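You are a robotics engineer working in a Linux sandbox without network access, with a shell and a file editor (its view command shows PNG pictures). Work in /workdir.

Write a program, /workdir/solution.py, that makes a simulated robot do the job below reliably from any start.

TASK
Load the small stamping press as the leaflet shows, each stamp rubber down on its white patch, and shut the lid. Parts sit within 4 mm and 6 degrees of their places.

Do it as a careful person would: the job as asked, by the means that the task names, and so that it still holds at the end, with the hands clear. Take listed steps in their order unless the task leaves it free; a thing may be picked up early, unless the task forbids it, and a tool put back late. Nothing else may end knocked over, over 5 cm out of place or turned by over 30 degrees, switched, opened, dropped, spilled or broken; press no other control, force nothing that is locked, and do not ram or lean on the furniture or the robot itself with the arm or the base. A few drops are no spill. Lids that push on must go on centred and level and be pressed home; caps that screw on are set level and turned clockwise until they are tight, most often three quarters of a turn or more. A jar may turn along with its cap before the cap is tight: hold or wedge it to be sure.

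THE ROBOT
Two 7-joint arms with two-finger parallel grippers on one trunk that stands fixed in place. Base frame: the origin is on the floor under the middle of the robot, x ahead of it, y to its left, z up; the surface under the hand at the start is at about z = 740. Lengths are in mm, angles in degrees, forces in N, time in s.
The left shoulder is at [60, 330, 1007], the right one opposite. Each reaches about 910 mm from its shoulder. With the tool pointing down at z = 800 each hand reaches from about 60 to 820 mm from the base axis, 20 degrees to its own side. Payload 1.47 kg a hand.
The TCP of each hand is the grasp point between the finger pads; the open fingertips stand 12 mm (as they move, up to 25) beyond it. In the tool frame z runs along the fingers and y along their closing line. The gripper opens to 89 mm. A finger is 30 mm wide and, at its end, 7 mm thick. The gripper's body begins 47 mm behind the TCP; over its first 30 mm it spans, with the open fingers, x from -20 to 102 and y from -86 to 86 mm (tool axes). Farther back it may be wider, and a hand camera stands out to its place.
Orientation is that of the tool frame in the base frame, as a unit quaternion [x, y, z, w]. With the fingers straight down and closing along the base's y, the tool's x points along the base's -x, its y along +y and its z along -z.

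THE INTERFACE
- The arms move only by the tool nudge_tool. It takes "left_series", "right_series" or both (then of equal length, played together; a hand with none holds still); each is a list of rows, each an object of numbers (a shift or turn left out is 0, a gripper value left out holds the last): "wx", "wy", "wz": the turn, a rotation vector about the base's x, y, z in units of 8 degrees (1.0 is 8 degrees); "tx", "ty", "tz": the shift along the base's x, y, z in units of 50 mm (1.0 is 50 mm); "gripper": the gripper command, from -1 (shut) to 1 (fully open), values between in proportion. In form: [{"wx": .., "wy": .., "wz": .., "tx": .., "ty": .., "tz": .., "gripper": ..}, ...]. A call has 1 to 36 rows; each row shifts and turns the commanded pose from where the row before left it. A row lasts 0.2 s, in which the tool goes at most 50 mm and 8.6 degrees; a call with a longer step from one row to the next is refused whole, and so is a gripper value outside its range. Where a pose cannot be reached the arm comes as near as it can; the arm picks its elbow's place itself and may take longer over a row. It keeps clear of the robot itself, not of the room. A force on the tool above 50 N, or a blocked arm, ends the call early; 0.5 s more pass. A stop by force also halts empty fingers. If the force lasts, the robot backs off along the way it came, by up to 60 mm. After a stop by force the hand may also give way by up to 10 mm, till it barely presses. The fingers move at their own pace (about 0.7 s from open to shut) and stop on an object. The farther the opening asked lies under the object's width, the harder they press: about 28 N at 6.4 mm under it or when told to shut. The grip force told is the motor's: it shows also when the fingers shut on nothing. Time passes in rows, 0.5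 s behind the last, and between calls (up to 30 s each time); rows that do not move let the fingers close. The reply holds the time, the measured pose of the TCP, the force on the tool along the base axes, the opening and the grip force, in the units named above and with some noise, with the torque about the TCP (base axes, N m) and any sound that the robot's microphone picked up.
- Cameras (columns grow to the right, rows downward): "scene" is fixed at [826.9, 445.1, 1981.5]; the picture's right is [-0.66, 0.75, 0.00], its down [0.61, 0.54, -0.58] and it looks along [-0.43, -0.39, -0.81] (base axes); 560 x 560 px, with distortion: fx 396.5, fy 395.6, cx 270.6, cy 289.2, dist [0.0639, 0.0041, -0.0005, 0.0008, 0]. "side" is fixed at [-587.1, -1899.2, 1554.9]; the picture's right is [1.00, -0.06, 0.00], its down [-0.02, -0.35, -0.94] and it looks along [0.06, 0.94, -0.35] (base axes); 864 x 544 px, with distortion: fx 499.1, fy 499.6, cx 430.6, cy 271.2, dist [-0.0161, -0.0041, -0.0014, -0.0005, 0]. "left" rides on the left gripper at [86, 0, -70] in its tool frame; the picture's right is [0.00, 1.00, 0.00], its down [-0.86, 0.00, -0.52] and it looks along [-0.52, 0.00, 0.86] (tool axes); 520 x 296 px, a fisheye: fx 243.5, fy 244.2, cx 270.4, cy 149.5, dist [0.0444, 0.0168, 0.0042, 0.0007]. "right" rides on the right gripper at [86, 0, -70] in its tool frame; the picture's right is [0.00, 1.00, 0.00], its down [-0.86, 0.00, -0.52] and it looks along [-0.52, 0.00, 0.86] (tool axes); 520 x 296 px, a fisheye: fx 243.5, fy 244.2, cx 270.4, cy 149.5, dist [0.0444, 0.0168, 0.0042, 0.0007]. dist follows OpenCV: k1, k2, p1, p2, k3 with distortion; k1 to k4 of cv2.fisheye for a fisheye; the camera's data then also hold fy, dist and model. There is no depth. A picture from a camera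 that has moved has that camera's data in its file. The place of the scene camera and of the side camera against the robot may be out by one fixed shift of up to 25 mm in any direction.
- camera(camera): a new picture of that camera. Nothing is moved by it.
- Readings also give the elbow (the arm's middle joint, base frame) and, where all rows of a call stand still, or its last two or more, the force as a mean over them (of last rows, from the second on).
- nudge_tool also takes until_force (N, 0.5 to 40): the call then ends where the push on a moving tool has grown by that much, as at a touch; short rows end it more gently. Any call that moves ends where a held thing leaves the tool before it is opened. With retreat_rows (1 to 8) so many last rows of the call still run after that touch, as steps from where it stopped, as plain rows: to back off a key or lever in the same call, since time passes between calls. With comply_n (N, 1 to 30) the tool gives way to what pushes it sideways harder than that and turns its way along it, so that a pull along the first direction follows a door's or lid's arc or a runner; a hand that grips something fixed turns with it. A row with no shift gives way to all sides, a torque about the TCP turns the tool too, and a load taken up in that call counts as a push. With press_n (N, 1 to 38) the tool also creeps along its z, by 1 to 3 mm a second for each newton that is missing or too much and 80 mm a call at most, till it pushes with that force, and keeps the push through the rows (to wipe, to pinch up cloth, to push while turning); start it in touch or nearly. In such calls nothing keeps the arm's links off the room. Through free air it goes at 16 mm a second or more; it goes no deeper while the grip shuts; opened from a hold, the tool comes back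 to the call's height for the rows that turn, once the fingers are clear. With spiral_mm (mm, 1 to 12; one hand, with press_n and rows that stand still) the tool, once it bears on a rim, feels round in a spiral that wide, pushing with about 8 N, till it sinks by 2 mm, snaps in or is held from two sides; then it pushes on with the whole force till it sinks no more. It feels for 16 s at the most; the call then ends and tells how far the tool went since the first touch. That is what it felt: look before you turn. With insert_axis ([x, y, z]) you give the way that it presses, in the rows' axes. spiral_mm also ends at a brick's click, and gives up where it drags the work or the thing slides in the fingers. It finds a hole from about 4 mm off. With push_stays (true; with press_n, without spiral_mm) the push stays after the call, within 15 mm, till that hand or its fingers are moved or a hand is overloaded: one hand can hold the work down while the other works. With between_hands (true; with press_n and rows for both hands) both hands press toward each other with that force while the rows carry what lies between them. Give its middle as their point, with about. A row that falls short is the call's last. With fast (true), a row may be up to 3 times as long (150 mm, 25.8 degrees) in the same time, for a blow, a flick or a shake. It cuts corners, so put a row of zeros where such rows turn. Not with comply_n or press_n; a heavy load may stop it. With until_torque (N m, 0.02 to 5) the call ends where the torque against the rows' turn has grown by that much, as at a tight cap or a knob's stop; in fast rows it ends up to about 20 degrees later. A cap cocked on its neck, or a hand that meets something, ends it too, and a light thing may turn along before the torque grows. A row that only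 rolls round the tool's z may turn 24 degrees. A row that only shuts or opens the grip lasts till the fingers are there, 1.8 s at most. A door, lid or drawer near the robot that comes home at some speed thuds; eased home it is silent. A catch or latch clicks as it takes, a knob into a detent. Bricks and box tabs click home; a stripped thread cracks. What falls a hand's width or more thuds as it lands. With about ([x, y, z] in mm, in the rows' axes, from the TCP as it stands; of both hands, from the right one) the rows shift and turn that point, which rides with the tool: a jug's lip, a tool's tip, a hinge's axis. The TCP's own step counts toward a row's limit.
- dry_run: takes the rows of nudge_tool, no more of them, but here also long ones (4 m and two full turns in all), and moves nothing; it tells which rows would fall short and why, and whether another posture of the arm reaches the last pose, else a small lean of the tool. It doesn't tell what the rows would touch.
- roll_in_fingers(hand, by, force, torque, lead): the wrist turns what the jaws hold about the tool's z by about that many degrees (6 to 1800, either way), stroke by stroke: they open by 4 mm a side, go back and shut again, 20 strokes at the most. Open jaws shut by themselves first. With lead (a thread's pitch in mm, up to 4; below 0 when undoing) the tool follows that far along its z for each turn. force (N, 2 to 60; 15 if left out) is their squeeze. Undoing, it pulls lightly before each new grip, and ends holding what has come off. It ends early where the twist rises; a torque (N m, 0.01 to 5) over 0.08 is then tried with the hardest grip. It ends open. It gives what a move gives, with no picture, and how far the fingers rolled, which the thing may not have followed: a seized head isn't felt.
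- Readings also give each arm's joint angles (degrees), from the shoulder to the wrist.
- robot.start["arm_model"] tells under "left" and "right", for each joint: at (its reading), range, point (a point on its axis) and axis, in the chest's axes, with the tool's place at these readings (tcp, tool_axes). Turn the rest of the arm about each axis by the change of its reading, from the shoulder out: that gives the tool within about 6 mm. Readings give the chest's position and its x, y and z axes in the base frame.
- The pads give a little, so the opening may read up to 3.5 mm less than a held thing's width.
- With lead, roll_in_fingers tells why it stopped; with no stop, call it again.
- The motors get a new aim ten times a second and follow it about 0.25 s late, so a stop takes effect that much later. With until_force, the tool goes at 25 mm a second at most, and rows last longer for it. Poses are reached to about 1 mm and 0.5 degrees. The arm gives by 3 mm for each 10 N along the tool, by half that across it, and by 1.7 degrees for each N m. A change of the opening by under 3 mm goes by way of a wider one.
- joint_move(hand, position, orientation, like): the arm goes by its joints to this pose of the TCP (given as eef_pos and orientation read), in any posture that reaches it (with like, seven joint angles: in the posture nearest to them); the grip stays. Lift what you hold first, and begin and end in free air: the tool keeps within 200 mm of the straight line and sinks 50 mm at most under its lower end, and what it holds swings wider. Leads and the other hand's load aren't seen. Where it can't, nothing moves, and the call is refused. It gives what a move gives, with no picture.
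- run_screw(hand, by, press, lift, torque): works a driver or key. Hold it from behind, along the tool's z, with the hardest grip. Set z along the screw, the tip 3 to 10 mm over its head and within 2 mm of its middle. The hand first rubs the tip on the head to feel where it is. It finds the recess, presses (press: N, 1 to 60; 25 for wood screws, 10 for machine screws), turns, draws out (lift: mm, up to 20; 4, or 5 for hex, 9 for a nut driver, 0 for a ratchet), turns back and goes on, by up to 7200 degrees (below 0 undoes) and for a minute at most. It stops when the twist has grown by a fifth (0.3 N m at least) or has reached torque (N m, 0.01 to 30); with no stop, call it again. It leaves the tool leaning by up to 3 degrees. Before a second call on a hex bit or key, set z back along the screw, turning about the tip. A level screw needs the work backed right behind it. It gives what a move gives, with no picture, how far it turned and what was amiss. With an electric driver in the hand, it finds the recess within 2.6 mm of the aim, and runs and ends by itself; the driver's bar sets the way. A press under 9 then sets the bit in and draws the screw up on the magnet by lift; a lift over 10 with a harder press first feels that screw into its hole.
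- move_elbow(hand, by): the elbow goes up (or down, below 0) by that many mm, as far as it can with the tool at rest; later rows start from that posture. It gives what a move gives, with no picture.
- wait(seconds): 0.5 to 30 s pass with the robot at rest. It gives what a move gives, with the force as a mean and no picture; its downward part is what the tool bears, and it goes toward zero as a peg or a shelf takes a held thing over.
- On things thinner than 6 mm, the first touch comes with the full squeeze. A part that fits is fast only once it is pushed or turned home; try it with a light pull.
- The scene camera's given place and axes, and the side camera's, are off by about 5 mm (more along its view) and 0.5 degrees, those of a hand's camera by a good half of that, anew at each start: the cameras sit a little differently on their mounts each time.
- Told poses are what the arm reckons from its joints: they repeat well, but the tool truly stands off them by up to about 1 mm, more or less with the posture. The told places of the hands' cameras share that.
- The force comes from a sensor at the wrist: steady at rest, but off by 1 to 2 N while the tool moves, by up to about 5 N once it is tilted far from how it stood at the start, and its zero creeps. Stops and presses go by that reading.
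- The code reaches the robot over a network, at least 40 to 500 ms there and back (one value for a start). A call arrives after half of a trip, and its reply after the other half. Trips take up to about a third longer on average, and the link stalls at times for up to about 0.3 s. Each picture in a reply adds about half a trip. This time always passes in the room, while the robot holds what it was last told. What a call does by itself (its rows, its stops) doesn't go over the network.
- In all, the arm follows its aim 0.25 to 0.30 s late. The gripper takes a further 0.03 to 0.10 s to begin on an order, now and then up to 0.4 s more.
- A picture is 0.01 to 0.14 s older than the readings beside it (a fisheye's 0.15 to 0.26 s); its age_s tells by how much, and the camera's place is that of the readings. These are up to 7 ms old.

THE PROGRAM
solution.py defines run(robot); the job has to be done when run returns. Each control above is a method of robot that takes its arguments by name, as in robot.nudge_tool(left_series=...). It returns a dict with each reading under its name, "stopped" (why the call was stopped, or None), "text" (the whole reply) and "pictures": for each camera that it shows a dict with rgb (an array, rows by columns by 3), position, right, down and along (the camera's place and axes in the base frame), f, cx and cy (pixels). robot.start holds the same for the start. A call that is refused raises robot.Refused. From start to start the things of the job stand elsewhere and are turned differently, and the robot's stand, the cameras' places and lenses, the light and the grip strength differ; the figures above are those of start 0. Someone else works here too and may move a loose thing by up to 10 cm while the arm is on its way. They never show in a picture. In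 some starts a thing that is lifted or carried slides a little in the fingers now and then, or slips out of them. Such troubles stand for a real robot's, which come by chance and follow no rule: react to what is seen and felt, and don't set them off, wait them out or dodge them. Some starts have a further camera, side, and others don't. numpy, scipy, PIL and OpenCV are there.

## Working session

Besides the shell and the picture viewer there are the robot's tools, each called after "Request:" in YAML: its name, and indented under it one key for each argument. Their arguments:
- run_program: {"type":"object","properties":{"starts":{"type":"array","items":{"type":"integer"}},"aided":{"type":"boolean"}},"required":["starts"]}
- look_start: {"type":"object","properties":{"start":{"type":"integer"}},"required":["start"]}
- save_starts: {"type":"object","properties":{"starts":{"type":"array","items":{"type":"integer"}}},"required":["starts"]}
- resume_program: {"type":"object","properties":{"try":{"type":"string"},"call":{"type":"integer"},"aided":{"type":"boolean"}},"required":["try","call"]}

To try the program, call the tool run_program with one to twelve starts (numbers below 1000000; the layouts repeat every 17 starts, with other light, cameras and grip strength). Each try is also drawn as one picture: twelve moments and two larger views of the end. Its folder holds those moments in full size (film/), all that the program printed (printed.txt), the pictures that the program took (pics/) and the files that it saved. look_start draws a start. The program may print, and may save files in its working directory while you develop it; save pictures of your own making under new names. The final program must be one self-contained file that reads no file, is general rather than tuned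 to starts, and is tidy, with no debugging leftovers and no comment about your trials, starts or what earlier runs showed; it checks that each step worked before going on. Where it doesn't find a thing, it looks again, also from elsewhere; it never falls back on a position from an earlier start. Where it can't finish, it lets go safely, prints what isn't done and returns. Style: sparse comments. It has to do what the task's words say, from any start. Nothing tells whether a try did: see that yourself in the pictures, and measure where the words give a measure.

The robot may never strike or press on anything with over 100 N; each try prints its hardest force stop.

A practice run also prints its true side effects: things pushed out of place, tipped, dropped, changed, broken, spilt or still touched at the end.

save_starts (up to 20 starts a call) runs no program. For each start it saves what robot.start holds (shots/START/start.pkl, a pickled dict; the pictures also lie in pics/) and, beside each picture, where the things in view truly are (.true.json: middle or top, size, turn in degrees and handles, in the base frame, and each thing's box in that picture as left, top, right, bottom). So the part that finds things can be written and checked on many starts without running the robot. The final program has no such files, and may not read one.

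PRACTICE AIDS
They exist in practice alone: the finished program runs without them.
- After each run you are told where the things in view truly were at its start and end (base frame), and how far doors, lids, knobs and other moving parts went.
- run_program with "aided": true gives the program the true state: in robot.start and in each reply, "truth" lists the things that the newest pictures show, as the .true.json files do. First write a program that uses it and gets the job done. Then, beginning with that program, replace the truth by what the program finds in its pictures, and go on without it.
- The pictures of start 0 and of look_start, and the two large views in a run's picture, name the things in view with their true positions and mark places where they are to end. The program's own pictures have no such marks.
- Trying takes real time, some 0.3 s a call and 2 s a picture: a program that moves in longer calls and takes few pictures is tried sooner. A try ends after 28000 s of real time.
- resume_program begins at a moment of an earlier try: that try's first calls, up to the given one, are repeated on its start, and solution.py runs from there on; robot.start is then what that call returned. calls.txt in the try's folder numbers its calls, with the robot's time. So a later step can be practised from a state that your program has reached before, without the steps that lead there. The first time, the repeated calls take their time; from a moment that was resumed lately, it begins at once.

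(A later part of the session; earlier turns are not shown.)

```bash
cd /workdir && head -84 runs/014_start37/printed.txt | cut -c1-190
```

```text
103 pinch None  r o3.9
107 out None  r o3.9 |thick  hand[-1.8 -0.8 72.6] y84 t91
114 track False 0.98 1.6 -0.08  r o3.9
114 hover  r o3.9 |thick  hand[-0.9  0.6 71.7] y85 t50
124 side None 2.9  r o3.9 |thick  [-15.9  -4.9 816. ] y-5 t50
126 pushed -0.31  r o3.9
126 pushed -0.31  r o3.9
126 pushed -0.31  r o3.9
130 floor None -0.13  r o3.9 |thick  [-15.7   0.1 802. ] y0 t50
144 ladder 10.7 None  r o50.4 |thick  [ -3.7   0.7 766. ] y0 t16
148 ladder None  r o49.9 |thick  [ -0.1   0.3 746. ] y0 t0
156 track False 0.90 1.6 0.19  r o49.9
167 feel [0. 0.] -0.54  r o0.0
192 pinch None  r o1.6
196 out None  r o1.6 |magnet hand[-0.5 -0.6 79.1] y-90 t90
204 track False 0.98 1.6 -0.18  r o1.6
204 hover  r o1.6 |magnet hand[-1.   1.3 83.8] y85 t50
214 side stopped in row 12 (right hand): the force on the t 3.2  r o1.6 |magnet [-23.7  -5.  812. ] y-5 t50
216 pushed 0.86  r o1.6
216 pushed 0.86  r o1.6
216 pushed 0.86  r o1.6
218 floor stopped in row 7 (right hand): the force on the to -2.6  r o1.6 |magnet [-23.2  -2.8 807. ] y-2 t49 |thick  [ -0.7  -0.4 746. ] y0 t0
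231 ladder 0.43 0.58  r o49.7 |magnet [ -2.1  -0.6 763. ] y0 t11
234 ladder None  r o49.7 |magnet [ -0.7  -0.4 749. ] y0 t0
242 track False 0.96 1.7 0.34  r o49.7
253 feel [0. 0.] -1.1  r o0.0
273 pinch None  r o1.3
276 out None  r o1.3 |lilac  hand[-0.9 -0.5 52.1] y-84 t90
284 track False 0.99 1.4 -0.36  r o1.3
284 hover  r o1.3 |lilac  hand[-1.2  0.6 55.2] y86 t50 |press  [-192.7 -304.3  873. ] y144 t0
295 side None 3.2  r o1.3 |lilac  [-26.3 -20.9 801. ] y-5 t50
297 pushed 0.09  r o1.3
297 pushed 0.09  r o1.3
297 pushed 0.09  r o1.3
299 floor None 0.46  r o1.3 |lilac  [-26.7 -16.7 793. ] y0 t50 |thick  [ -1.5   0.2 746. ] y0 t0
314 ladder 12.4 None  r o49.7 |lilac  [-18.9 -16.6 758. ] y0 t8
317 ladder None  r o49.7 |lilac  [-18.2 -17.2 750. ] y0 t0
325 track False 0.93 1.8 0.29  r o49.7
325 card [-17.6 -16.3  -0. ] -0.08  r o49.7
337 slide [-1.4 -2.7  0. ] None  r o0.0 |lilac  [-18.8 -18.  750. ] y0 t0
341 track False 0.95 0.48 -0.04  r o0.0
341 card [-17.8 -17.6  -0. ] -0.03  r o0.0
341 known [('magne', 0.94, 698.0, 109.0), ('magne', 0.55, 465.0, 225.0), ('e sta', 0.93, 698.0, 237.0), ('e gre', 0.88, 630.0, 251.0), ('e hea', 0.91, 630.0, 326.0), ('magne', 0.95, 441.0, 3
368 inspect a magnet [439.  375.2 743.8] 75 [0. 0. 1.] 1.0  l o88.9
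373 refit a magnet 0.89 1.2 0.01  l o21.6
380 down -0.27 12 22.0 0.00  l o21.6
382 held  l o12.0 |teal m hand[ 0.9 -0.1 22.9] y0 t1
390 track False 0.98 3.0 0.54  l o12.0
390 hover True  l o12.0 |teal m hand[ 0.   0.5 22.8] y-0 t0
399 put [ 0.1 -0.6  0.3]  l o12.5 |teal m hand[ 0.4  0.3 23. ] y-0 t8 |lilac  hand[-27.5 -85.6  27.4] y-0 t0 |magnet hand[-44.9 -67.5  28.3] y-0 t0
405 track False 0.76 8.0 3.3  l o15.1
405 track True 0.77 8.0 3.3  l o15.1
405 refit a magnet 1.0 4.0 0.46  l o15.1
405 sits a magnet 6.3 -2.9 0.26  |small  [  3.5   0.  749. ] y0 t0 |teal m [-47.9  70.  755. ] y-179 t5 |lilac  [-13.1 -11.  750. ] y3 t0 |magnet [  0.1  -1.1 749. ] y0 t0
411 inspect a magnet [ 482.4 -108.6  754.8] 130 [ 0. -0.  1.] 1.0  l o15.1
411 sits a magnet 6.7 -3.0 1.5 
417 inspect a magnet [ 482.5 -108.5  754.6] 129 [ 0. -0.  1.] 1.0  l o15.1
421 refit a magnet 1.0 0.42 0.18  l o22.1
429 down -0.83 12 22.0 0.00  l o22.1
431 held  l o12.5 |teal m hand[-1.5  0.9 22.1] y-0 t6 |lilac  hand[-35.5 -79.4  27.1] y3 t0 |magnet hand[-48.5 -68.1  28.1] y-0 t0
435 track False 0.75 0.53 -0.28  l o12.5
435 hover True  l o12.5 |teal m hand[-1.4  0.9 22.6] y-0 t5
444 put [ 0.3 -0.3 -0.3]  l o12.5 |teal m hand[-2.   0.7 22.4] y-0 t5
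450 track False 0.81 6.5 3.2  l o15.1
450 refit a magnet 0.95 0.20 0.19  l o15.1
450 sits a magnet 2.8 -3.0 -0.34  |small  [  3.5   0.  749. ] y0 t0 |teal m [-44.2  74.6 754. ] y-177 t5 |lilac  [ -9.3  -6.3 750. ] y6 t0 |magnet [  0.7  -0.3 749. ] y0 t0 |thick  [ -1.5   
455 inspect a magnet [ 475.8 -107.5  753.3] 132 [ 0. -0.  1.] 1.0  l o15.1
455 sits a magnet 3.2 -3.2 -0.01 
461 inspect a magnet [ 476.  -108.   754.1] 132 [ 0. -0.  1.] 1.0  l o15.1
466 refit a magnet 0.97 0.45 -0.20  l o22.1
477 down -0.43 12 22.0 0.00  l o22.1
479 held  l o12.0 |small  [  3.5   0.  749. ] y0 t0 |teal m hand[-0.   0.7 23.8] y-0 t4 |lilac  hand[-32.2 -82.7  26.5] y3 t1 |magnet hand[-40.4 -76.7  29.5] y-3 t0 |thick  hand[-41.1 -75.9 
480 lost stopped in row 1 (left hand): the force on the too  l o12.0 |small  [  3.5   0.  749. ] y0 t0 |teal m [-44.9  75.3 755. ] y-177 t4 |lilac  [ -9.3  -6.3 752. ] y6 t1 |magnet [  1.5  
486 miss a magnet slipped from the fingers 
492 inspect a magnet [ 478.5 -102.4  754.3] 132 [ 0. -0.  1.] 1.0  l o20.0
499 refit a magnet 0.95 0.30 0.11  l o22.1
507 down -0.67 12 22.0 0.00  l o22.1
509 held  l o12.5 |small  [  3.5   0.  749. ] y0 t0 |teal m hand[-0.4  0.9 21.8] y0 t5 |lilac  hand[-35.4 -81.4  26.8] y3 t0 |magnet hand[-43.5 -73.9  27.8] y-4 t0 |thick  hand[-44.2 -73.1  
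513 track False 0.82 8.9 -0.10  l o12.5
513 track True 0.32 10.9 -6.7  l o12.5
513 hover False  l o12.5 |teal m hand[-0.7  0.7 22.6] y0 t5
520 put [-0.9  0.8 -0.7]  l o12.5 |small  [  3.5  -0.  749. ] y0 t0 |teal m hand[-0.1  0.7 22.4] y0 t5 |lilac  hand[-34.4 -80.9  26.4] y3 t0 |magnet hand[-43.3 -75.5  27.4] y-3 t0 |thick  ha
527 track False 0.81 8.1 -0.49  l o15.1
527 track True 0.30 17.7 -6.6  l o15.1
```

```bash
cd /workdir && ls && wc -l dev/*.py && cat mk.sh && cat dev/p1.py
```

```text
dev
mk.sh
pics
runs
shots
show_truth.py
solution.py
start0
v
   115 dev/base.py
    23 dev/e1.py
    32 dev/e2.py
    28 dev/e3.py
    26 dev/e4.py
    51 dev/e5.py
     9 dev/e6.py
     5 dev/ed.py
    50 dev/h.py
     7 dev/lay.py
   421 dev/p1.py
   249 dev/p2.py
    42 dev/p2a.py
   202 dev/p2c.py
    45 dev/p2d.py
   115 dev/p2e.py
   352 dev/p3.py
   115 dev/p3b.py
   379 dev/p3c.py
    10 dev/sheet.py
    12 dev/t_close.py
    48 dev/t_plan.py
    27 dev/ut.py
    17 dev/x1.py
    21 dev/x2.py
    48 dev/x3.py
  2449 total
cd /workdir; cat dev/p1.py dev/p2a.py dev/p2.py dev/p2c.py dev/p2d.py dev/p2e.py dev/p3*.py "$@" > solution.py; python3 -m pyflakes solution.py 2>/dev/null | head; python3 -c "import ast;ast.parse(open('solution.py').read())"
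"""Loads the small stamping press as its leaflet shows and shuts the lid.

Lengths are in mm and angles in degrees. The press frame has its origin in the middle of the well,
x toward the hinge and the red dot at (-x, -y); heights are always those of the base frame.
"""
import itertools
from contextlib import contextmanager, suppress
from dataclasses import dataclass
from functools import cache, cached_property

import cv2
import numpy as np
from scipy import ndimage
from scipy.optimize import least_squares
from scipy.spatial import ConvexHull
from scipy.spatial.transform import Rotation

X, Y, Z = np.eye(3)
DOWN = np.diag([-1.0, 1.0, -1.0])
TABLE = 740.0
CAMERA_AT, WRIST = np.array([86.0, 0.0, -70.0]), np.array([0.0, 0.0, -247.0])


class Trouble(Exception):
    """A step that could not be carried out."""


class Miss(Trouble):
    """A try that failed and may be repeated after a new look."""


# ---------------------------------------------------------------- geometry

def vec(*values):
    return np.array(values, float)


def unit(v):
    return np.asarray(v, float) / np.linalg.norm(v)


def rot(axis, degrees):
    return cv2.Rodrigues(np.asarray(axis, float) * np.radians(degrees))[0]


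def turn_of(R):
    return np.degrees(Rotation.from_matrix(R).as_rotvec())


def wrap(angle, period=360.0):
    return (angle + period / 2) % period - period / 2


def heading(v):
    return float(np.degrees(np.arctan2(v[1], v[0])))


def cos(degrees):
    return np.cos(np.radians(degrees))


def sin(degrees):
    return np.sin(np.radians(degrees))


@dataclass
class Pose:
    p: np.ndarray
    R: np.ndarray

    @staticmethod
    def flat(x, y, z=0.0, yaw=0.0):
        return Pose(vec(x, y, z), rot(Z, yaw))

    def __matmul__(self, other):
        if isinstance(other, Pose):
            return Pose(self.p + self.R @ other.p, self.R @ other.R)
        return np.asarray(other, float) @ self.R.T + self.p

    def __add__(self, shift):
        return Pose(self.p + shift, self.R)

    @property
    def inv(self):
        return Pose(-self.R.T @ self.p, self.R.T)

    @property
    def yaw(self):
        return heading(self.R[:, 0])

    def toward(self, other, share):
        turn = turn_of(other.R @ self.R.T)
        return Pose(self.p + share * (other.p - self.p), rot(turn, share) @ self.R)

    def gap(self, other):
        """Horizontal distance and turn about the vertical from here to the other pose."""
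        return float(np.linalg.norm((other.p - self.p)[:2])), float(wrap(other.yaw - self.yaw))


@dataclass
class Box:
    pose: Pose
    half: tuple

    def distance(self, points):
        d = np.abs(self.pose.inv @ points) - self.half
        return np.linalg.norm(np.maximum(d, 0), axis=-1) + np.minimum(d.max(-1), 0)

    def corners(self):
        return self.pose @ (np.array(list(itertools.product((-1, 1), repeat=3))) * self.half)


# ---------------------------------------------------------------- the arms

def tip_reach(opening):
    """How far the fingertips stand beyond the TCP."""
    return float(np.sqrt(55.0 ** 2 - (opening / 2 - 8.5) ** 2) - 29.5)


def hand_spheres(opening):
    knuckle = [(0, s * (44 + 0.38 * opening), -42 - 0.25 * opening, 10) for s in (-1, 1)]
    return np.array(knuckle + [(0, -25, -72, 30), (0, 25, -72, 30), (0, -14, -120, 38), (0, 14, -120, 38),
                               (-42, 0, -100, 24), (0, 0, -175, 46), (0, 0, -235, 50), (88, 0, -82, 22)], float)


def finger_spheres(opening):
    return np.array([(x, s * (opening / 2 + 5), z, 9) for x in (-8, 8) for s in (-1, 1)
                     for z in (-12, tip_reach(opening) - 8)], float)


class Chain:
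    """Kinematics of one arm."""

    def __init__(self, model, chest):
        self.at = np.array(model["at"])
        self.range = np.array(model["range"])
        self.points = chest @ np.array(model["point"])
        self.axes = np.array([unit(chest.R @ a) for a in model["axis"]])
        self.tool = chest @ Pose(np.array(model["tcp"]),
                                 Rotation.from_matrix(np.array(model["tool_axes"]).T).as_matrix())
        self.shoulder = self.points[0]

    def forward(self, q):
        R, t, points, axes = np.eye(3), np.zeros(3), np.empty((7, 3)), np.empty((7, 3))
        for i, turn in enumerate(self.axes * np.radians(q - self.at)[:, None]):
            points[i], axes[i] = R @ self.points[i] + t, R @ self.axes[i]
            R = R @ cv2.Rodrigues(turn)[0]
            t = points[i] - R @ self.points[i]
        return Pose(t, R) @ self.tool, points, axes

    def inverse(self, goal, q, fixed=None):
        q = np.array(q, float)
        for _ in range(30):
            tool, points, axes = self.forward(q)
            error = np.r_[(goal.p - tool.p) / 300, cv2.Rodrigues(goal.R @ tool.R.T)[0].ravel()]
            if np.abs(error).max() < 2e-3:
                return q
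            J = np.r_[np.cross(axes, tool.p - points).T / 300, axes.T]
            if fixed is not None:
                J[:, fixed] = 0
            error *= min(1.0, 0.5 / np.linalg.norm(error))
            q += np.degrees(J.T @ np.linalg.solve(J @ J.T + 2e-3 * np.eye(6), error))
        return None

    def postures(self, goal):
        """Joint angles that reach the goal, the elbow highest first."""
        wrist = goal @ WRIST - self.shoulder
        if np.linalg.norm(wrist) > 725:
            return
        sense = np.sign(self.axes[0, 2])
        q = vec(sense * heading(wrist), np.linalg.norm(wrist) / 7 - 58, 0, 195 - np.linalg.norm(wrist) / 5, 0, 70, 0)
        tool, _, axes = self.forward(q)
        q[6] = turn_of(goal.R @ tool.R.T) @ axes[6]
        middle = self.inverse(goal, q, fixed=2)
        last = {s: q if middle is None else middle for s in (-1, 0, 1)}
        for swivel in (0, 20, -20, 40, -40, 60, -60, 80, -80):
            seed = last[np.sign(swivel)].copy()
            seed[0] -= (swivel - seed[2]) * cos(seed[1])
            seed[2] = swivel
            found = self.inverse(goal, seed, fixed=2)
            if found is not None:
                last[np.sign(swivel)] = found
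                yield np.r_[found[:6], wrap(found[6])]

    def slack(self, q):
        """Degrees to the nearest joint limit or to the stretched elbow."""
        return float(min((q - self.range[:, 0]).min(), (self.range[:, 1] - q).min(), q[3] - 32))

    def spheres(self, q, hand):
        tool, points, _ = self.forward(q)
        upper = [np.r_[points[0] + s * (points[3] - points[0]), 72] for s in (0.3, 0.65, 1.0)]
        fore = [np.r_[points[3] + s * (points[5] - points[3]), 62] for s in (0.25, 0.5, 0.75, 1.0)]
        return np.r_[upper, fore, np.c_[tool @ hand[:, :3], hand[:, 3]]]


class Arm:
    def __init__(self, robot, side, state, room):
        self.robot, self.side, self.state, self.room = robot, side, state, room
        chest = Pose(np.array(state["chest position"]), np.array(state["chest axes"]).T)
        self.chain = Chain(state["arm_model"][side], chest)
        self.aim = self.pose
        self.mount, self.gain = np.zeros(6), np.ones(3)
        self.other = None
        self.settled, self.parked, self.busy, self.loaded = True, False, False, False
        self.rest = Pose(vec(260, 390 if side == "left" else -390, 1080), rot(Z, 180) @ DOWN)
        self.rest_q = next(self.chain.postures(self.rest))

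    def _read(self, name):
        return np.array(self.state[f"{self.side}_{name}"], float)

    @property
    def pose(self):
        return Pose(self._read("eef_pos"), Rotation.from_quat(self._read("orientation")).as_matrix())

    @property
    def q(self):
        return self._read("joint angles")

    @property
    def force(self):
        return self._read("ft_force")

    @property
    def opening(self):
        return float(self._read("opening"))

    def _call(self, control, **arguments):
        reply = getattr(self.robot, control)(**arguments)
        self.state.update(reply)
        return reply

    # planning

    def body(self, q=None):
        return self.chain.spheres(self.q if q is None else q, hand_spheres(self.opening))

    def room_for(self, q, hand, beside):
        """Least distance of the arm from the room and from the spheres beside it."""
        own = self.chain.spheres(q, hand)
        apart = np.linalg.norm(own[:, None, :3] - beside[:, :3], axis=2) - own[:, 3:] - beside[:, 3]
        return min([apart.min() - 10, (own[:, 2] - own[:, 3]).min() - TABLE]
                   + [(box.distance(own[:, :3]) - own[:, 3]).min() for box in self.room.values() if box])

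    def plan(self, poses, opening, beside=None):
        """The best first posture for following the poses, as (cost, first joint angles, last ones), or None."""
        if max(np.linalg.norm(pose @ WRIST - self.chain.shoulder) for pose in poses) > 725:
            return None
        if beside is None:
            beside = self.other.body(None if self.other.busy else self.other.rest_q)
        path = [poses[0]]
        for a, b in zip(poses, poses[1:]):
            n = int(max(np.linalg.norm(b.p - a.p) / 80, np.linalg.norm(turn_of(b.R @ a.R.T)) / 40)) + 1
            path += [a.toward(b, (i + 1) / n) for i in range(n)]
        hand, best = hand_spheres(opening), None
        for pose in path:
            if min((box.distance(pose @ hand[:, :3]) - hand[:, 3]).min() for box in self.room.values() if box) < 5:
                return None
        for first in self.chain.postures(poses[0]):
            q, slack, room = first, 90.0, 90.0
            for pose in path:
                q = self.chain.inverse(pose, q)
                if q is None:
                    break
                slack, room = min(slack, self.chain.slack(q)), min(room, self.room_for(q, hand, beside))
                if slack < 4 or room < 5:
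                    break
            else:
                cost = abs(first[2]) / 40 + max(0, 22 - slack) / 5 + max(0, 25 - room) / 10
                if best is None or cost < best[0]:
                    best = cost, first, q
            if best is not None and best[0] <= abs(first[2]) / 40 + 0.5:
                break
        return best

    def _way_is_free(self, way, hand):
        beside, ends = self.other.body(), (way[0], way[-1])
        least = min([15] + [self.room_for(q, hand, beside) - 2 for q in ends])
        for a, b in zip(way, way[1:]):
            floor = min([TABLE + 45] + [(s[:, 2] - s[:, 3]).min() - 2 for s in (self.chain.spheres(q, hand) for q in (a, b))])
            for share in np.linspace(0, 1, int(np.abs(b - a).max() / 6) + 3)[1:]:
                q = a + share * (b - a)
                s = self.chain.spheres(q, hand)
                if (s[:, 2] - s[:, 3]).min() < floor or self.room_for(q, hand, beside) < least:
                    return False
        return True

    def _raised(self, q, rise):
        tool = self.chain.forward(q)[0]
        out = (tool.p - self.chain.shoulder) * (1, 1, 0)
        raised = self.chain.inverse(tool + (Z * rise - unit(out) * 0.6 * rise * (np.linalg.norm(out) > 480)), q)
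        return raised if raised is not None and self.chain.slack(raised) > 1 else None

    def _ways(self, q):
        """Lists of postures to pass through on the way to q, the simplest first."""
        for rises in sorted(itertools.product((0, 50, 120, 200), repeat=2), key=sum):
            vias = [self._raised(end, rise) for end, rise in zip((self.q, q), rises) if rise]
            if all(via is not None for via in vias):
                yield vias
        lifts = [via for via in (self._raised(end, 50) for end in (self.q, q)) if via is not None]
        noise = np.random.default_rng(0)
        for i in range(120):
            via = self.q + noise.uniform(0.2, 0.8) * (q - self.q) + noise.normal(0, 10 + i / 4, 7)
            if self.chain.slack(via) > 8:
                yield [via]
                yield lifts[:1] + [via] + lifts[1:]

    # moving

    def travel(self, goal, q, load=()):
        """Goes through free air to the goal, in the posture q. The load is given as spheres in the tool frame."""
        if goal is not self.rest and not self.other.busy:
            self.other.park()
        hand = np.vstack([hand_spheres(self.opening), finger_spheres(self.opening), *load])
        for vias in self._ways(q):
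            if self._way_is_free([self.q] + vias + [q], hand):
                try:
                    for via in vias:
                        self._joint_move(self.chain.forward(via)[0], via)
                    self._joint_move(goal, q)
                    return
                except self.robot.Refused:
                    continue
        raise Trouble(f"the {self.side} arm finds no free way")

    def park(self):
        if not self.parked:
            self.travel(self.rest, self.rest_q)
            self.parked = True

    def _joint_move(self, goal, q):
        reply = self._call("joint_move", hand=self.side, position=goal.p.tolist(),
                           orientation=Rotation.from_matrix(goal.R).as_quat().tolist(), like=q.tolist())
        self.aim, self.settled, self.parked = self.pose if reply["stopped"] else goal, False, False
        if reply["stopped"]:
            raise Trouble(f"the {self.side} arm was stopped on its way: {reply['stopped']}")

    def reach(self, *choices):
        """Goes to the first of the poses that can be reached."""
        for goal in choices:
            plan = self.plan([goal], self.opening)
            if plan is not None:
                self.travel(goal, plan[1])
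                return True
        return False

    def follow(self, *poses, speed=150.0, guard=None):
        """Moves the tool straight through the poses. Returns why it was stopped, or None."""
        rows = []
        for a, b in zip((self.aim,) + poses, poses):
            shift, turn = b.p - a.p, turn_of(b.R @ a.R.T)
            n = int(max(np.linalg.norm(shift) / (0.2 * speed), np.linalg.norm(turn) / 8)) + 1
            rows += [dict(zip(("tx", "ty", "tz", "wx", "wy", "wz"), (np.r_[shift / 50, turn / 8] / n).tolist()))] * n
        extra = {} if guard is None else {"until_force": guard}
        self.settled = self.parked = False
        for i in range(0, len(rows), 36):
            reply = self._call("nudge_tool", **{f"{self.side}_series": rows[i:i + 36]}, **extra)
            if reply["stopped"]:
                self.aim = self.pose
                return reply["stopped"]
        self.aim = poses[-1] if np.linalg.norm(poses[-1].p - self.pose.p) < 4 else self.pose
        return None

    def trim(self, goal, within=0.5):
        """Takes out what the last move left over."""
        for _ in range(3):
            now = self.pose
            turn = goal.R @ now.R.T
            if np.linalg.norm(goal.p - now.p) < within and np.linalg.norm(turn_of(turn)) < 0.3:
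                break
            self.follow(Pose(self.aim.p + 0.8 * (goal.p - now.p), rot(turn_of(turn), 0.8) @ self.aim.R), speed=30)
            self.aim = goal

    def touch(self, shift, speed=6.0, force=2.0):
        """Feels its way along the shift. Returns how far it got before a touch, or None."""
        start = self.aim
        return (self.pose.p - start.p) @ unit(shift) if self.follow(start + shift, speed=speed, guard=force) else None

    def grip(self, opening):
        self._call("nudge_tool", **{f"{self.side}_series": [{"gripper": float(np.clip(opening / 44.5 - 1, -1, 1))}]})
        return self.opening

    def let_go(self):
        """Sets down whatever is held and rises."""
        if self.loaded:
            self.touch(Z * (TABLE - self.aim.p[2]), speed=25, force=3)
            self.grip(self.opening + 8)
        self.loaded = self.busy = False
        if self.aim.p[2] < TABLE + 150:
            self.follow(self.aim + Z * 60, speed=25, guard=8)

    def look(self):
        if not self.settled:
            self._call("wait", seconds=0.5)
            self.settled = True
        picture = self._call("camera", camera=self.side)["pictures"][self.side]
        return View(picture, self, self.pose, self.opening)


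# ---------------------------------------------------------------- pictures

class View:
    """One picture of a hand camera, placed with the arm's measured camera mount."""

    def __init__(self, picture, arm, tool, opening):
        self.rgb = np.ascontiguousarray(picture["rgb"]).astype(np.float32)
        self.arm, self.tool, self.opening = arm, tool, opening
        axes = np.array([picture["right"], picture["down"], picture["along"]], float).T
        self.told = Pose(np.array(picture["position"], float), Rotation.from_matrix(axes).as_matrix())
        self.focal = vec(picture["f"], picture.get("fy", picture["f"]))
        self.centre = vec(picture["cx"], picture["cy"])
        self.dist = np.array(picture["dist"], float)

    def camera(self, mount=None):
        mount = self.arm.mount if mount is None else mount
        return self.told @ Pose(mount[:3], rot(mount[3:], 1))

    def project(self, points, mount=None):
        q = self.camera(mount).inv @ points
        r = np.hypot(q[..., 0], q[..., 1]) + 1e-9
        t = np.minimum(np.arctan2(r, q[..., 2]), 1.5)
        return q[..., :2] * (t * np.polyval(np.r_[self.dist[::-1], 1], t * t) / r)[..., None] * self.focal + self.centre
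```

```bash
cd /workdir && cat dev/p2e.py dev/p3.py
```

```text
# ---------------------------------------------------------------- where the small parts go and how they are held

CARD_TOP, CORNERED = 750.3, Pose.flat(*(CARD.half[:2] - WELL))
HINGE, LID_TOP, OPEN, RAISED = vec(96, 0, 759), 766.0, 178.0, 45.0
TAB, TAB_HALF = vec(-194, 0, 2.8), (7, 24, 4)


@dataclass(eq=False)
class Place:
    """Where a part belongs, measured from the middle of the card."""
    kind: Kind
    pose: Pose


PLACES = [Place(kind, Pose.flat(x, y, CARD_TOP + (3 if kind is MAGNET else 4), yaw)) for kind, x, y, yaw in (
    (MAGNET, -26, 88.3, 0), (MAGNET, 29.2, 88.3, 0), (MAGNET, 64.3, 45.2, 90), (MAGNET, 64.3, -44, 90),
    (STAR, 31.3, 3.7, 0), (BUTTERFLY, 29.4, 55.3, -15), (DAISY, -21.8, 42.4, 0),
    (GREETING, 2.2, -58.3, 0), (LEAF, -35.2, -15.9, 20), (HEART, -0.9, -16.3, 0))]
KINDS = list(dict.fromkeys(place.kind for place in PLACES))


class Column:
    """The room in and under a convex body."""

    def __init__(self, corners):
        self.sides, self.top = ConvexHull(corners[:, :2]).equations, corners[:, 2].max()

    def beside(self, points):
        return (points[..., :2] @ self.sides[:, :2].T + self.sides[:, 2]).max(-1)

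    def distance(self, points):
        return np.maximum(self.beside(points), points[..., 2] - self.top).min()


@cache
def finger_points(opening):
    rings = [(x, y * thick, up) for up, thick in ((0, 7), (5, 7), (11, 13), (18, 13), (30, 16))
             for x in range(-15, 16, 3) for y in (0, 0.5, 1)]
    return np.array([(x, s * (opening / 2 + y), tip_reach(opening) - up) for x, y, up in rings for s in (-1, 1)])


def lowest_corner(R, opening):
    """The point between the fingertips' lowest corners, in the tool frame."""
    return vec(-15 * np.sign(R[2, 0].round(3)), 0, tip_reach(opening))


@dataclass
class Grip:
    tool: Pose
    width: float
    cost: float


@dataclass(eq=False)
class Part:
    kind: Kind
    pose: Pose
    score: float = 1.0
    blocked: tuple = ()
    doubted: bool = False

    @property
    def on_side(self):
        return abs(self.pose.R[2, 1]) > 0.7

    def corners(self, pose=None):
        return (pose or self.pose) @ np.array([(*xy, z) for xy in self.kind.shape for z in (-4, 4)])

    def grip(self, closing, lean=0.0, offset=0.0):
        """The fingers close along that direction, lean about it and end 2 mm above the part's foot."""
        resting = Pose(np.zeros(3), rot(X, 90 * np.sign(self.pose.R[2, 1]) * self.on_side))
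        corners, level = self.corners(resting), rot(Z, closing - 90)
        R, span = level @ rot(Y, lean) @ DOWN, corners @ level[:, 1]
        corner = lowest_corner(R, np.ptp(span))
        p = level @ vec(offset, (span.max() + span.min()) / 2, 0) - R @ (corner * (min(1, abs(lean) / 35), 1, 1))
        p[2] = corners[:, 2].min() + 2 - R[2] @ corner
        cost = abs(lean) / 12 + abs(offset) / 9 + (self.kind is MAGNET and closing % 180 == 0) * 2
        return Grip(resting.inv @ Pose(p, R), round(np.ptp(span)), cost)

    def grips(self):
        return [self.grip(closing + turn, lean, offset) for closing in self.kind.grips for turn in (0, 180)
                for lean, offset in ((0, 0), (0, -9), (0, 9), (-15, 0), (15, 0), (-30, 0), (30, 0), (-42, 0), (42, 0))]


@dataclass
class Move:
    arm: Arm
    q: np.ndarray
    grip: Grip
    goal: Pose
    opening: float
    height: float


def carried(take, put, grip, height):
    """Tool poses for a carry with the part's middle at that height."""
    return [tool + Z * (height - (tool @ grip.tool.inv).p[2]) for tool in (take, put)]


def levelled(pose):
    """Takes a slight tilt for an error of measurement."""
    up = pose.R[:, np.abs(pose.R[2]).argmax()]
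    axis = np.cross(up * np.sign(up[2]), Z)
    return pose if np.linalg.norm(axis) > sin(7) else Pose(pose.p, rot(axis, np.degrees(1)) @ pose.R)


def plain(view, points):
    """Where a level grid of 5 mm shows nothing but bare table, mat or board for 45 mm around."""
    looks = cv2.GaussianBlur(np.dstack([view.hue, 0.3 * view.logs.mean(2)]), (0, 0), 1.5)
    values, seen = view.sample(points, looks)
    disc = cv2.getStructuringElement(cv2.MORPH_ELLIPSE, (19, 19))
    even = (cv2.morphologyEx(values, cv2.MORPH_GRADIENT, disc) < 0.14).all(-1)
    return even & (cv2.erode(np.uint8(seen), disc) > 0) & (view.sample(points, grey(view))[0] < 0.5)


# ---------------------------------------------------------------- the bench and the press

def camera_pose(eye, yaw, pitch):
    """The tool pose whose camera stands at the eye and looks down, toward yaw; pitch turns it further down."""
    R = rot(Z, yaw) @ rot(Y, pitch) @ DOWN
    return Pose(np.asarray(eye, float) - R @ CAMERA_AT, R)


def outward(arm, point, lean):
    """A turn that leans a hand over the point back toward its shoulder."""
    return rot(rot(Z, heading(point - arm.chain.shoulder)) @ Y, -lean)


def overlooks(arm, point, turn, height):
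    away = heading(point - arm.chain.shoulder)
    return [camera_pose(np.r_[point[:2], RIM + height] - rot(Z, away + turn) @ X * 0.3 * height
                        - rot(Z, away) @ X * back, away + turn, 10) for back in (0, 40, 80, 120, 160)]


class Bench:
    """The two arms and what is known of the things around them."""

    def __init__(self, robot):
        state, self.room = dict(robot.start), {}
        self.left, self.right = (Arm(robot, side, state, self.room) for side in ("left", "right"))
        self.left.other, self.right.other = self.right, self.left
        self.press, self.card, self.lid_angle = None, None, OPEN
        self.overview, self.placed = [], {}

    def arms_for(self, point):
        """The free arms, the handier one first."""
        return sorted((arm for arm in (self.left, self.right) if not arm.busy),
                      key=lambda arm: np.linalg.norm(point - arm.chain.shoulder) + 150 * arm.parked)

    def survey(self):
        views = [self.left.look(), self.right.look()]
        for view in views:
            view.arm.gain = measure_cast(view)
        self.room.update(wall=find_wall(views), leaflet=find_leaflet(views))
        self.room["holder"] = Box(Pose.flat(500, -400, 820), (400, 300, 80))
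        try:
            self.left.park()
        except Trouble:
            self.right.park()
        for x, y, yaw in ((600, -170, -90), (600, -370, -90), (600, -600, 90), (580, 150, 90), (560, 400, -90)):
            arm = self.left if y > 0 else self.right
            if arm.reach(*(camera_pose((x - back, y, 1110 - y / 20), yaw, 12) for back in (0, 40, 80))):
                self.overview.append(arm.look())
        views += self.overview
        self.room.update(leaflet=find_leaflet(views), bin=find_bin(views))
        if self.room["leaflet"] is None:
            raise Trouble("the leaflet is not to be seen")
        self.set_press(find_press(views))
        self.calibrate(self.left)
        self.calibrate(self.right)
        del self.room["holder"]

    def set_press(self, pose):
        if pose is None:
            raise Trouble("the press is not to be seen")
        before, self.press = self.press, Pose.flat(*pose.p[:2], 0, pose.yaw)
        for part in self.placed.values():
            part.pose = self.press @ before.inv @ part.pose
        self.room["press"] = Box(self.press @ Pose.flat(5, 0, 745), (97, 116, 20))
        self.room["lid"] = self.lid_boxes(self.lid_angle)[0]

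    def lid_frame(self, angle):
        return self.press @ Pose(HINGE, rot(Y, angle))

    def lid_boxes(self, angle):
        """The lid's plate and its tab."""
        frame = self.lid_frame(angle)
        return Box(frame @ Pose.flat(-93, 0, 2), (94, 115, 2.5)), Box(frame @ Pose.flat(*TAB), TAB_HALF)

    def calibrate(self, arm):
        """Finds how the hand's camera sits from pictures of the press taken all round."""
        for _ in range(3):
            views = [arm.look() for turn, height in ((55, 200), (140, 270), (220, 200), (305, 270))
                     if arm.reach(*overlooks(arm, self.press.p, turn, height))]
            pose, arm.mount = find_press(views), np.zeros(6)
            if pose is not None and len(views) > 2:
                pose, share = fit_marks(views, Pose.flat(*pose.p[:2], 0, pose.yaw), press_marks,
                                        (20, 20, 0, 0, 0, 5), (12, 8, 4, 2, 2), calibrate=True)
                self.set_press(pose)
                if share > 0.8:
                    return
        raise Trouble(f"the {arm.side} camera gets no steady view of the press")

    def print_marks(self, view, card, reach):
        """The parts that are in their places and the white patches that are still free."""
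        found = []
        for place in PLACES:
            part = self.placed.get(place)
            if part or place.kind is not MAGNET:
                where = (self.press @ self.card).inv @ part.pose if part else place.pose
                marks = place.kind.marks if part else place.kind.patch_marks
                found += [(where @ points, *rest) for points, *rest in marks(view, card @ where, reach)]
        return found

    def all_marks(self, view, press, reach):
        inside = self.print_marks(view, press @ self.card, reach) if self.card else []
        return press_marks(view, press, reach) + [(self.card @ points, *rest) for points, *rest in inside]

    def track_press(self, view):
        """Updates the press's pose from one picture; tells whether it could."""
        for fresh in (False, True):
            pose = find_press([view]) if fresh else self.press
            if pose is not None:
                pose, share = fit_marks([view], Pose.flat(*pose.p[:2], 0, pose.yaw), self.all_marks,
                                        (10, 10, 0, 0, 0, 4), (10, 6, 3, 2) if fresh else (6, 3, 2))
                TRACE("track", view.arm, fresh, share, *self.press.gap(pose))
                if share > 0.6 and (fresh or self.press.gap(pose)[0] < 7):
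                    self.set_press(pose)
                    return True
        return False

    def look_over(self, point, turn, height):
        for arm in self.arms_for(point):
            if arm.reach(*overlooks(arm, point, turn, height)):
                return arm.look()
        return None

    def press_views(self):
        for turn, height in ((180, 220), (100, 200), (260, 240), (140, 340), (20, 300)):
            view = self.look_over(self.press.p, turn, height)
            if view is not None and self.track_press(view):
                yield view

    def see_press(self):
        for view in self.press_views():
            return view
        raise Trouble("the press is not to be seen")

    def see_card(self):
        """Measures the card in the press by its white patches."""
        self.card = None
        for view in self.press_views():
            for shift in ((0, 0), (8, 8), (12, 0), (0, 12), (-6, -6), (20, 20)):
                pose, share = fit_marks([view], self.press @ (CORNERED + vec(*shift, 0)), self.print_marks,
                                        (10, 10, 0, 0, 0, 6), (10, 6, 3, 2))
                if share > 0.7:
                    self.card = self.press.inv @ pose
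                    return self.card
        raise Trouble("the card's print is not to be seen in the press")


# ---------------------------------------------------------------- the sheets

class Sheets:
    def __init__(self, bench):
        self.bench, self.arm, self.room, self.standing = bench, bench.right, bench.room, {}
        self.spot([view for view in bench.overview if view.arm is self.arm], (PAD, GRID, CARD))

    def load(self, sheet):
        for attempt in range(4):
            try:
                grip, turn, lean = self.take(sheet)
                break
            except Miss as miss:
                TRACE("miss", self.arm, str(miss))
                if attempt == 3:
                    raise
        self.lay(sheet, grip, turn, lean)
        if sheet is CARD:
            self.corner_card()
        else:
            self.seat(sheet)

    def spot(self, views, sheets):
        for sheet in sheets:
            pose = find_sheet(views, sheet, views[1].camera().p)
            if pose is not None:
                self.standing[sheet] = pose
                self.room[sheet] = Box(pose, np.add(sheet.half, 2))

    def see(self, sheet):
        """Looks at the sheet's upper edge from the front, from above and from behind."""
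        for attempt in range(4):
            guess = self.standing.get(sheet) or next(iter(self.standing.values()), None)
            if guess is None:
                guess = Pose(vec(600, -250 - 90 * attempt, 820), np.c_[Z, X, Y])
            front = guess.R[:, 2] * np.sign(guess.R[1, 2])
            top, height = guess @ (X * sheet.half[0]), 190 + 25 * attempt
            views = [self.arm.look() for ahead, pitch in ((0.55, 2), (0.0, 20), (-0.45, 38))
                     if self.arm.reach(*(camera_pose(top + (front * ahead + Z) * height - X * back, heading(-front), pitch)
                                         for back in (0, 40, 80)))]
            self.standing.pop(sheet, None)
            if len(views) == 3:
                self.spot(views, [sheet])
            if sheet in self.standing:
                if np.linalg.norm(self.standing[sheet].p - guess.p) < 25:
                    return self.standing[sheet]
                self.spot(views, list(self.standing))
        raise Trouble(f"{sheet.name} is not to be seen in its holder")

    def leaning(self, sheet, turn, angle, offset, roll=0.0):
        """The sheet with its lowest corner that far from a corner of the well, raised by the angle about its foot."""
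        corner = Pose(np.r_[-WELL, sheet.rest] + offset, rot(X, roll) @ rot(Y, -angle))
        return self.bench.press @ Pose.flat(0, 0, 0, turn) @ corner @ Pose.flat(*sheet.half)

    def ladder(self, sheet, turn, lean, grip, offset):
        """Tool poses that let the sheet's upper edge down on the lower one of the opened fingers."""
        first = self.leaning(sheet, turn, lean, offset)
        up, across = first.R[:, 0], first.R[:, 2]
        above = (sheet.rest + 2 if sheet is CARD else RIM + 2 if turn else LID_TOP + 1) + 7 * cos(lean) + 8 * sin(lean)
        last = np.degrees(np.arcsin((above - sheet.rest) / (2 * sheet.half[0])))
        poses = []
        for share in np.linspace(0, 1, 6):
            edge = self.leaning(sheet, turn, lean - 10 + share * (last - lean + 10), offset) @ (sheet.half * vec(1, 0, -1))
            poses.append(Pose(edge + up * (tip_reach(50) - 24 + 16 * share) + across * 25, (first @ grip).R))
        away = poses[-1] + unit(up * (1, 1, 0)) * 16
        return poses + [away, away + Z * 40]

    def plan(self, sheet, pose):
        options = []
        rise = max([self.room[other].corners()[:, 2].max() for other in self.standing if other is not sheet] + [790]) + 14 - SLOT
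        for sense in (1, -1):
            grip = Pose(X * (sheet.half[0] + tip_reach(0) - 26), np.c_[sense * Y, -sense * Z, -X])
            take = [pose @ grip + Z * 45, pose @ grip, pose @ grip + Z * rise]
            taking = self.arm.plan(take, 24)
            for turn, lean in itertools.product((0,) if sheet is CARD else (0, 180), (50, 60, 70, 78)):
                lay = [self.leaning(sheet, turn, lean, vec(12, 5, 60), 4) @ grip, self.leaning(sheet, turn, lean, 0) @ grip]
                laying = taking and self.arm.plan(lay + self.ladder(sheet, turn, lean, grip, 0), 50)
                if laying:
                    cost = taking[0] + laying[0] + turn / 60 + (lean - 50) / 10
                    options.append((cost, grip, take, taking[1], turn, lean, laying[1]))
        if not options:
            raise Trouble(f"{sheet.name} cannot be brought to the press")
        return min(options, key=lambda option: option[0])[1:]

    def take(self, sheet):
        """Draws the sheet out of its holder and brings it over the press."""
        arm, pose = self.arm, self.see(sheet)
        del self.room[sheet]
        grip, (above, on, out), take_q, turn, lean, lay_q = self.plan(sheet, pose)
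        arm.grip(24)
        arm.travel(above, take_q)
        arm.trim(above)
        stop = arm.follow(on, speed=25, guard=3)
        if not stop:
            arm.trim(on)
            arm.grip(0)
        TRACE("pinch", arm, stop)
        if stop or arm.opening < sheet.half[2] or arm.follow(on + Z * 30, speed=25, guard=10):
            arm.grip(24)
            arm.follow(above + Z * 20, speed=25)
            raise Miss(f"the fingers got no hold of {sheet.name}")
        del self.standing[sheet]
        arm.loaded = True
        stop = arm.follow(out, speed=100)
        TRACE("out", arm, stop)
        load = [np.r_[grip.inv @ (vec(x, y, 0) * sheet.half), 10] for x in (-1, 0, 1) for y in (-1, -0.5, 0, 0.5, 1)]
        arm.travel(self.leaning(sheet, turn, lean, vec(12, 5, 60), 4) @ grip, lay_q, load)
        self.bench.track_press(arm.look())
        TRACE("hover", arm)
        return grip, turn, lean

    def lay(self, sheet, grip, turn, lean):
        """Feels for the well's side, floor and end with the sheet's foot, then lets it down."""
        def tool(shift=0.0, roll=0.0):
            return self.leaning(sheet, turn, lean, offset + Z * shift, roll) @ grip

        arm, well = self.arm, self.bench.press.R @ rot(Z, turn)
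        offset = vec(12, 5, RIM - 7 - sheet.rest)
        arm.follow(tool(20, 4), speed=60)
        arm.trim(tool(20, 4))
        calm = arm.force
        stop = arm.follow(tool(0, 4), speed=8, guard=2)
        side = arm.touch(well @ -Y * 8, speed=3, force=1.5)
        TRACE("side", arm, stop, side)
        offset[1] -= 8 if side is None else side - 1.2
        stop = arm.follow(tool(), speed=8, guard=4)
        for _ in range(3):
            pushed = (arm.force - calm) @ well[:, 1]
            TRACE("pushed", arm, pushed)
            if abs(pushed) > 1:
                offset[1] += 0.7 * np.sign(pushed)
                arm.follow(tool(), speed=10)
        depth = arm.touch(-Z * (offset[2] + 6), speed=4, force=3)
        TRACE("floor", arm, stop, depth and depth - offset[2])
        if depth is None:
            raise Trouble(f"{sheet.name} did not come down in the well")
        offset[2] -= depth - 1.5
        arm.follow(tool(), speed=10)
        run = arm.touch(well @ -X * 14, speed=3, force=1.5)
        offset -= (14 if run is None else run - 0.5, 0, 1)
        arm.follow(tool(), speed=10)
        arm.grip(50)
        arm.loaded = False
        *rungs, away, up = self.ladder(sheet, turn, lean, grip, offset * (0, 1, 0))
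        stop = arm.follow(*rungs, speed=25, guard=4)
        if not stop:
            home = arm.touch(well @ -X * (2 + 2 * sheet.half[2]), speed=3, force=1.5)
            TRACE("ladder", arm, run, home)
            arm.follow(away, up, speed=25, guard=4)
        TRACE("ladder", arm, stop)
        arm.let_go()

    def rest_finger(self, point, height):
        """Sets the shut fingertips down on a point of the press. Returns the arm and the height that it felt."""
        point = self.bench.press @ vec(*point[:2], height)
        for lean, arm, turn in itertools.product((0, 20, 35, 50), self.bench.arms_for(point), (180, 0)):
            R = outward(arm, point, lean) @ rot(Z, heading(point - arm.chain.shoulder) + turn) @ DOWN
            tool = Pose(point - R @ lowest_corner(R, 0), R)
            plan = arm.plan([tool + Z * 40, tool], 0)
            if plan and plan[0] < 3:
                arm.grip(0)
                arm.travel(tool + Z * 40, plan[1])
                if not arm.follow(tool + Z * 12, speed=20, guard=2):
                    arm.touch(-Z * 18, speed=5)
                return arm, height + arm.pose.p[2] - tool.p[2]
        raise Trouble("the well is out of reach")

    def feel(self, point, height):
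        arm, felt = self.rest_finger(point, height)
        arm.follow(arm.aim + Z * 40)
        TRACE("feel", arm, point, felt - height)
        return felt - height

    def slide(self, point, height, shift, turn=0.0):
        """Draws what lies in the well along under a fingertip."""
        arm, _ = self.rest_finger(point, height)
        start = arm.aim + -Z * 0.8
        stop = arm.follow(start, Pose(start.p + self.bench.press.R @ shift, rot(Z, turn) @ start.R), speed=5, guard=8)
        TRACE("slide", arm, shift, stop)
        arm.follow(arm.aim + Z * 40)

    def seat(self, sheet):
        top = sheet.rest + 2 * sheet.half[2]
        for _ in range(6):
            view = self.bench.see_press()
            dark, seen = view.sample(self.bench.press @ plane((0, 0), WELL - 15, 4, top), 1 - lit_grey(view))
            proud = self.feel(vec(0, 0), top)
            if proud < -2.5 or (sheet is GRID and dark[seen].mean() > 0.5):
                raise Trouble(f"{sheet.name} is not in the well")
            if proud < 2.5:
                return
            uphill = sum(side * self.feel(side[:2] * (WELL - 30), top) for side in (X, -X, Y, -Y))
            self.slide(vec(0, 0), top, -20 * unit(uphill))
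        raise Trouble(f"{sheet.name} does not lie flat in the well")

    def corner_card(self):
        for attempt in range(5):
            card = self.bench.see_card()
            distance, turn = card.gap(CORNERED)
            TRACE("card", self.arm, card.p, card.yaw)
            if distance < 1.2 + 0.4 * attempt and abs(turn) < 1 + 0.3 * attempt:
                return
            self.slide(card.p, CARD_TOP, CORNERED.p - card.p - (1, 1, 0), turn)
        raise Trouble("the card does not stay in the corner")
```

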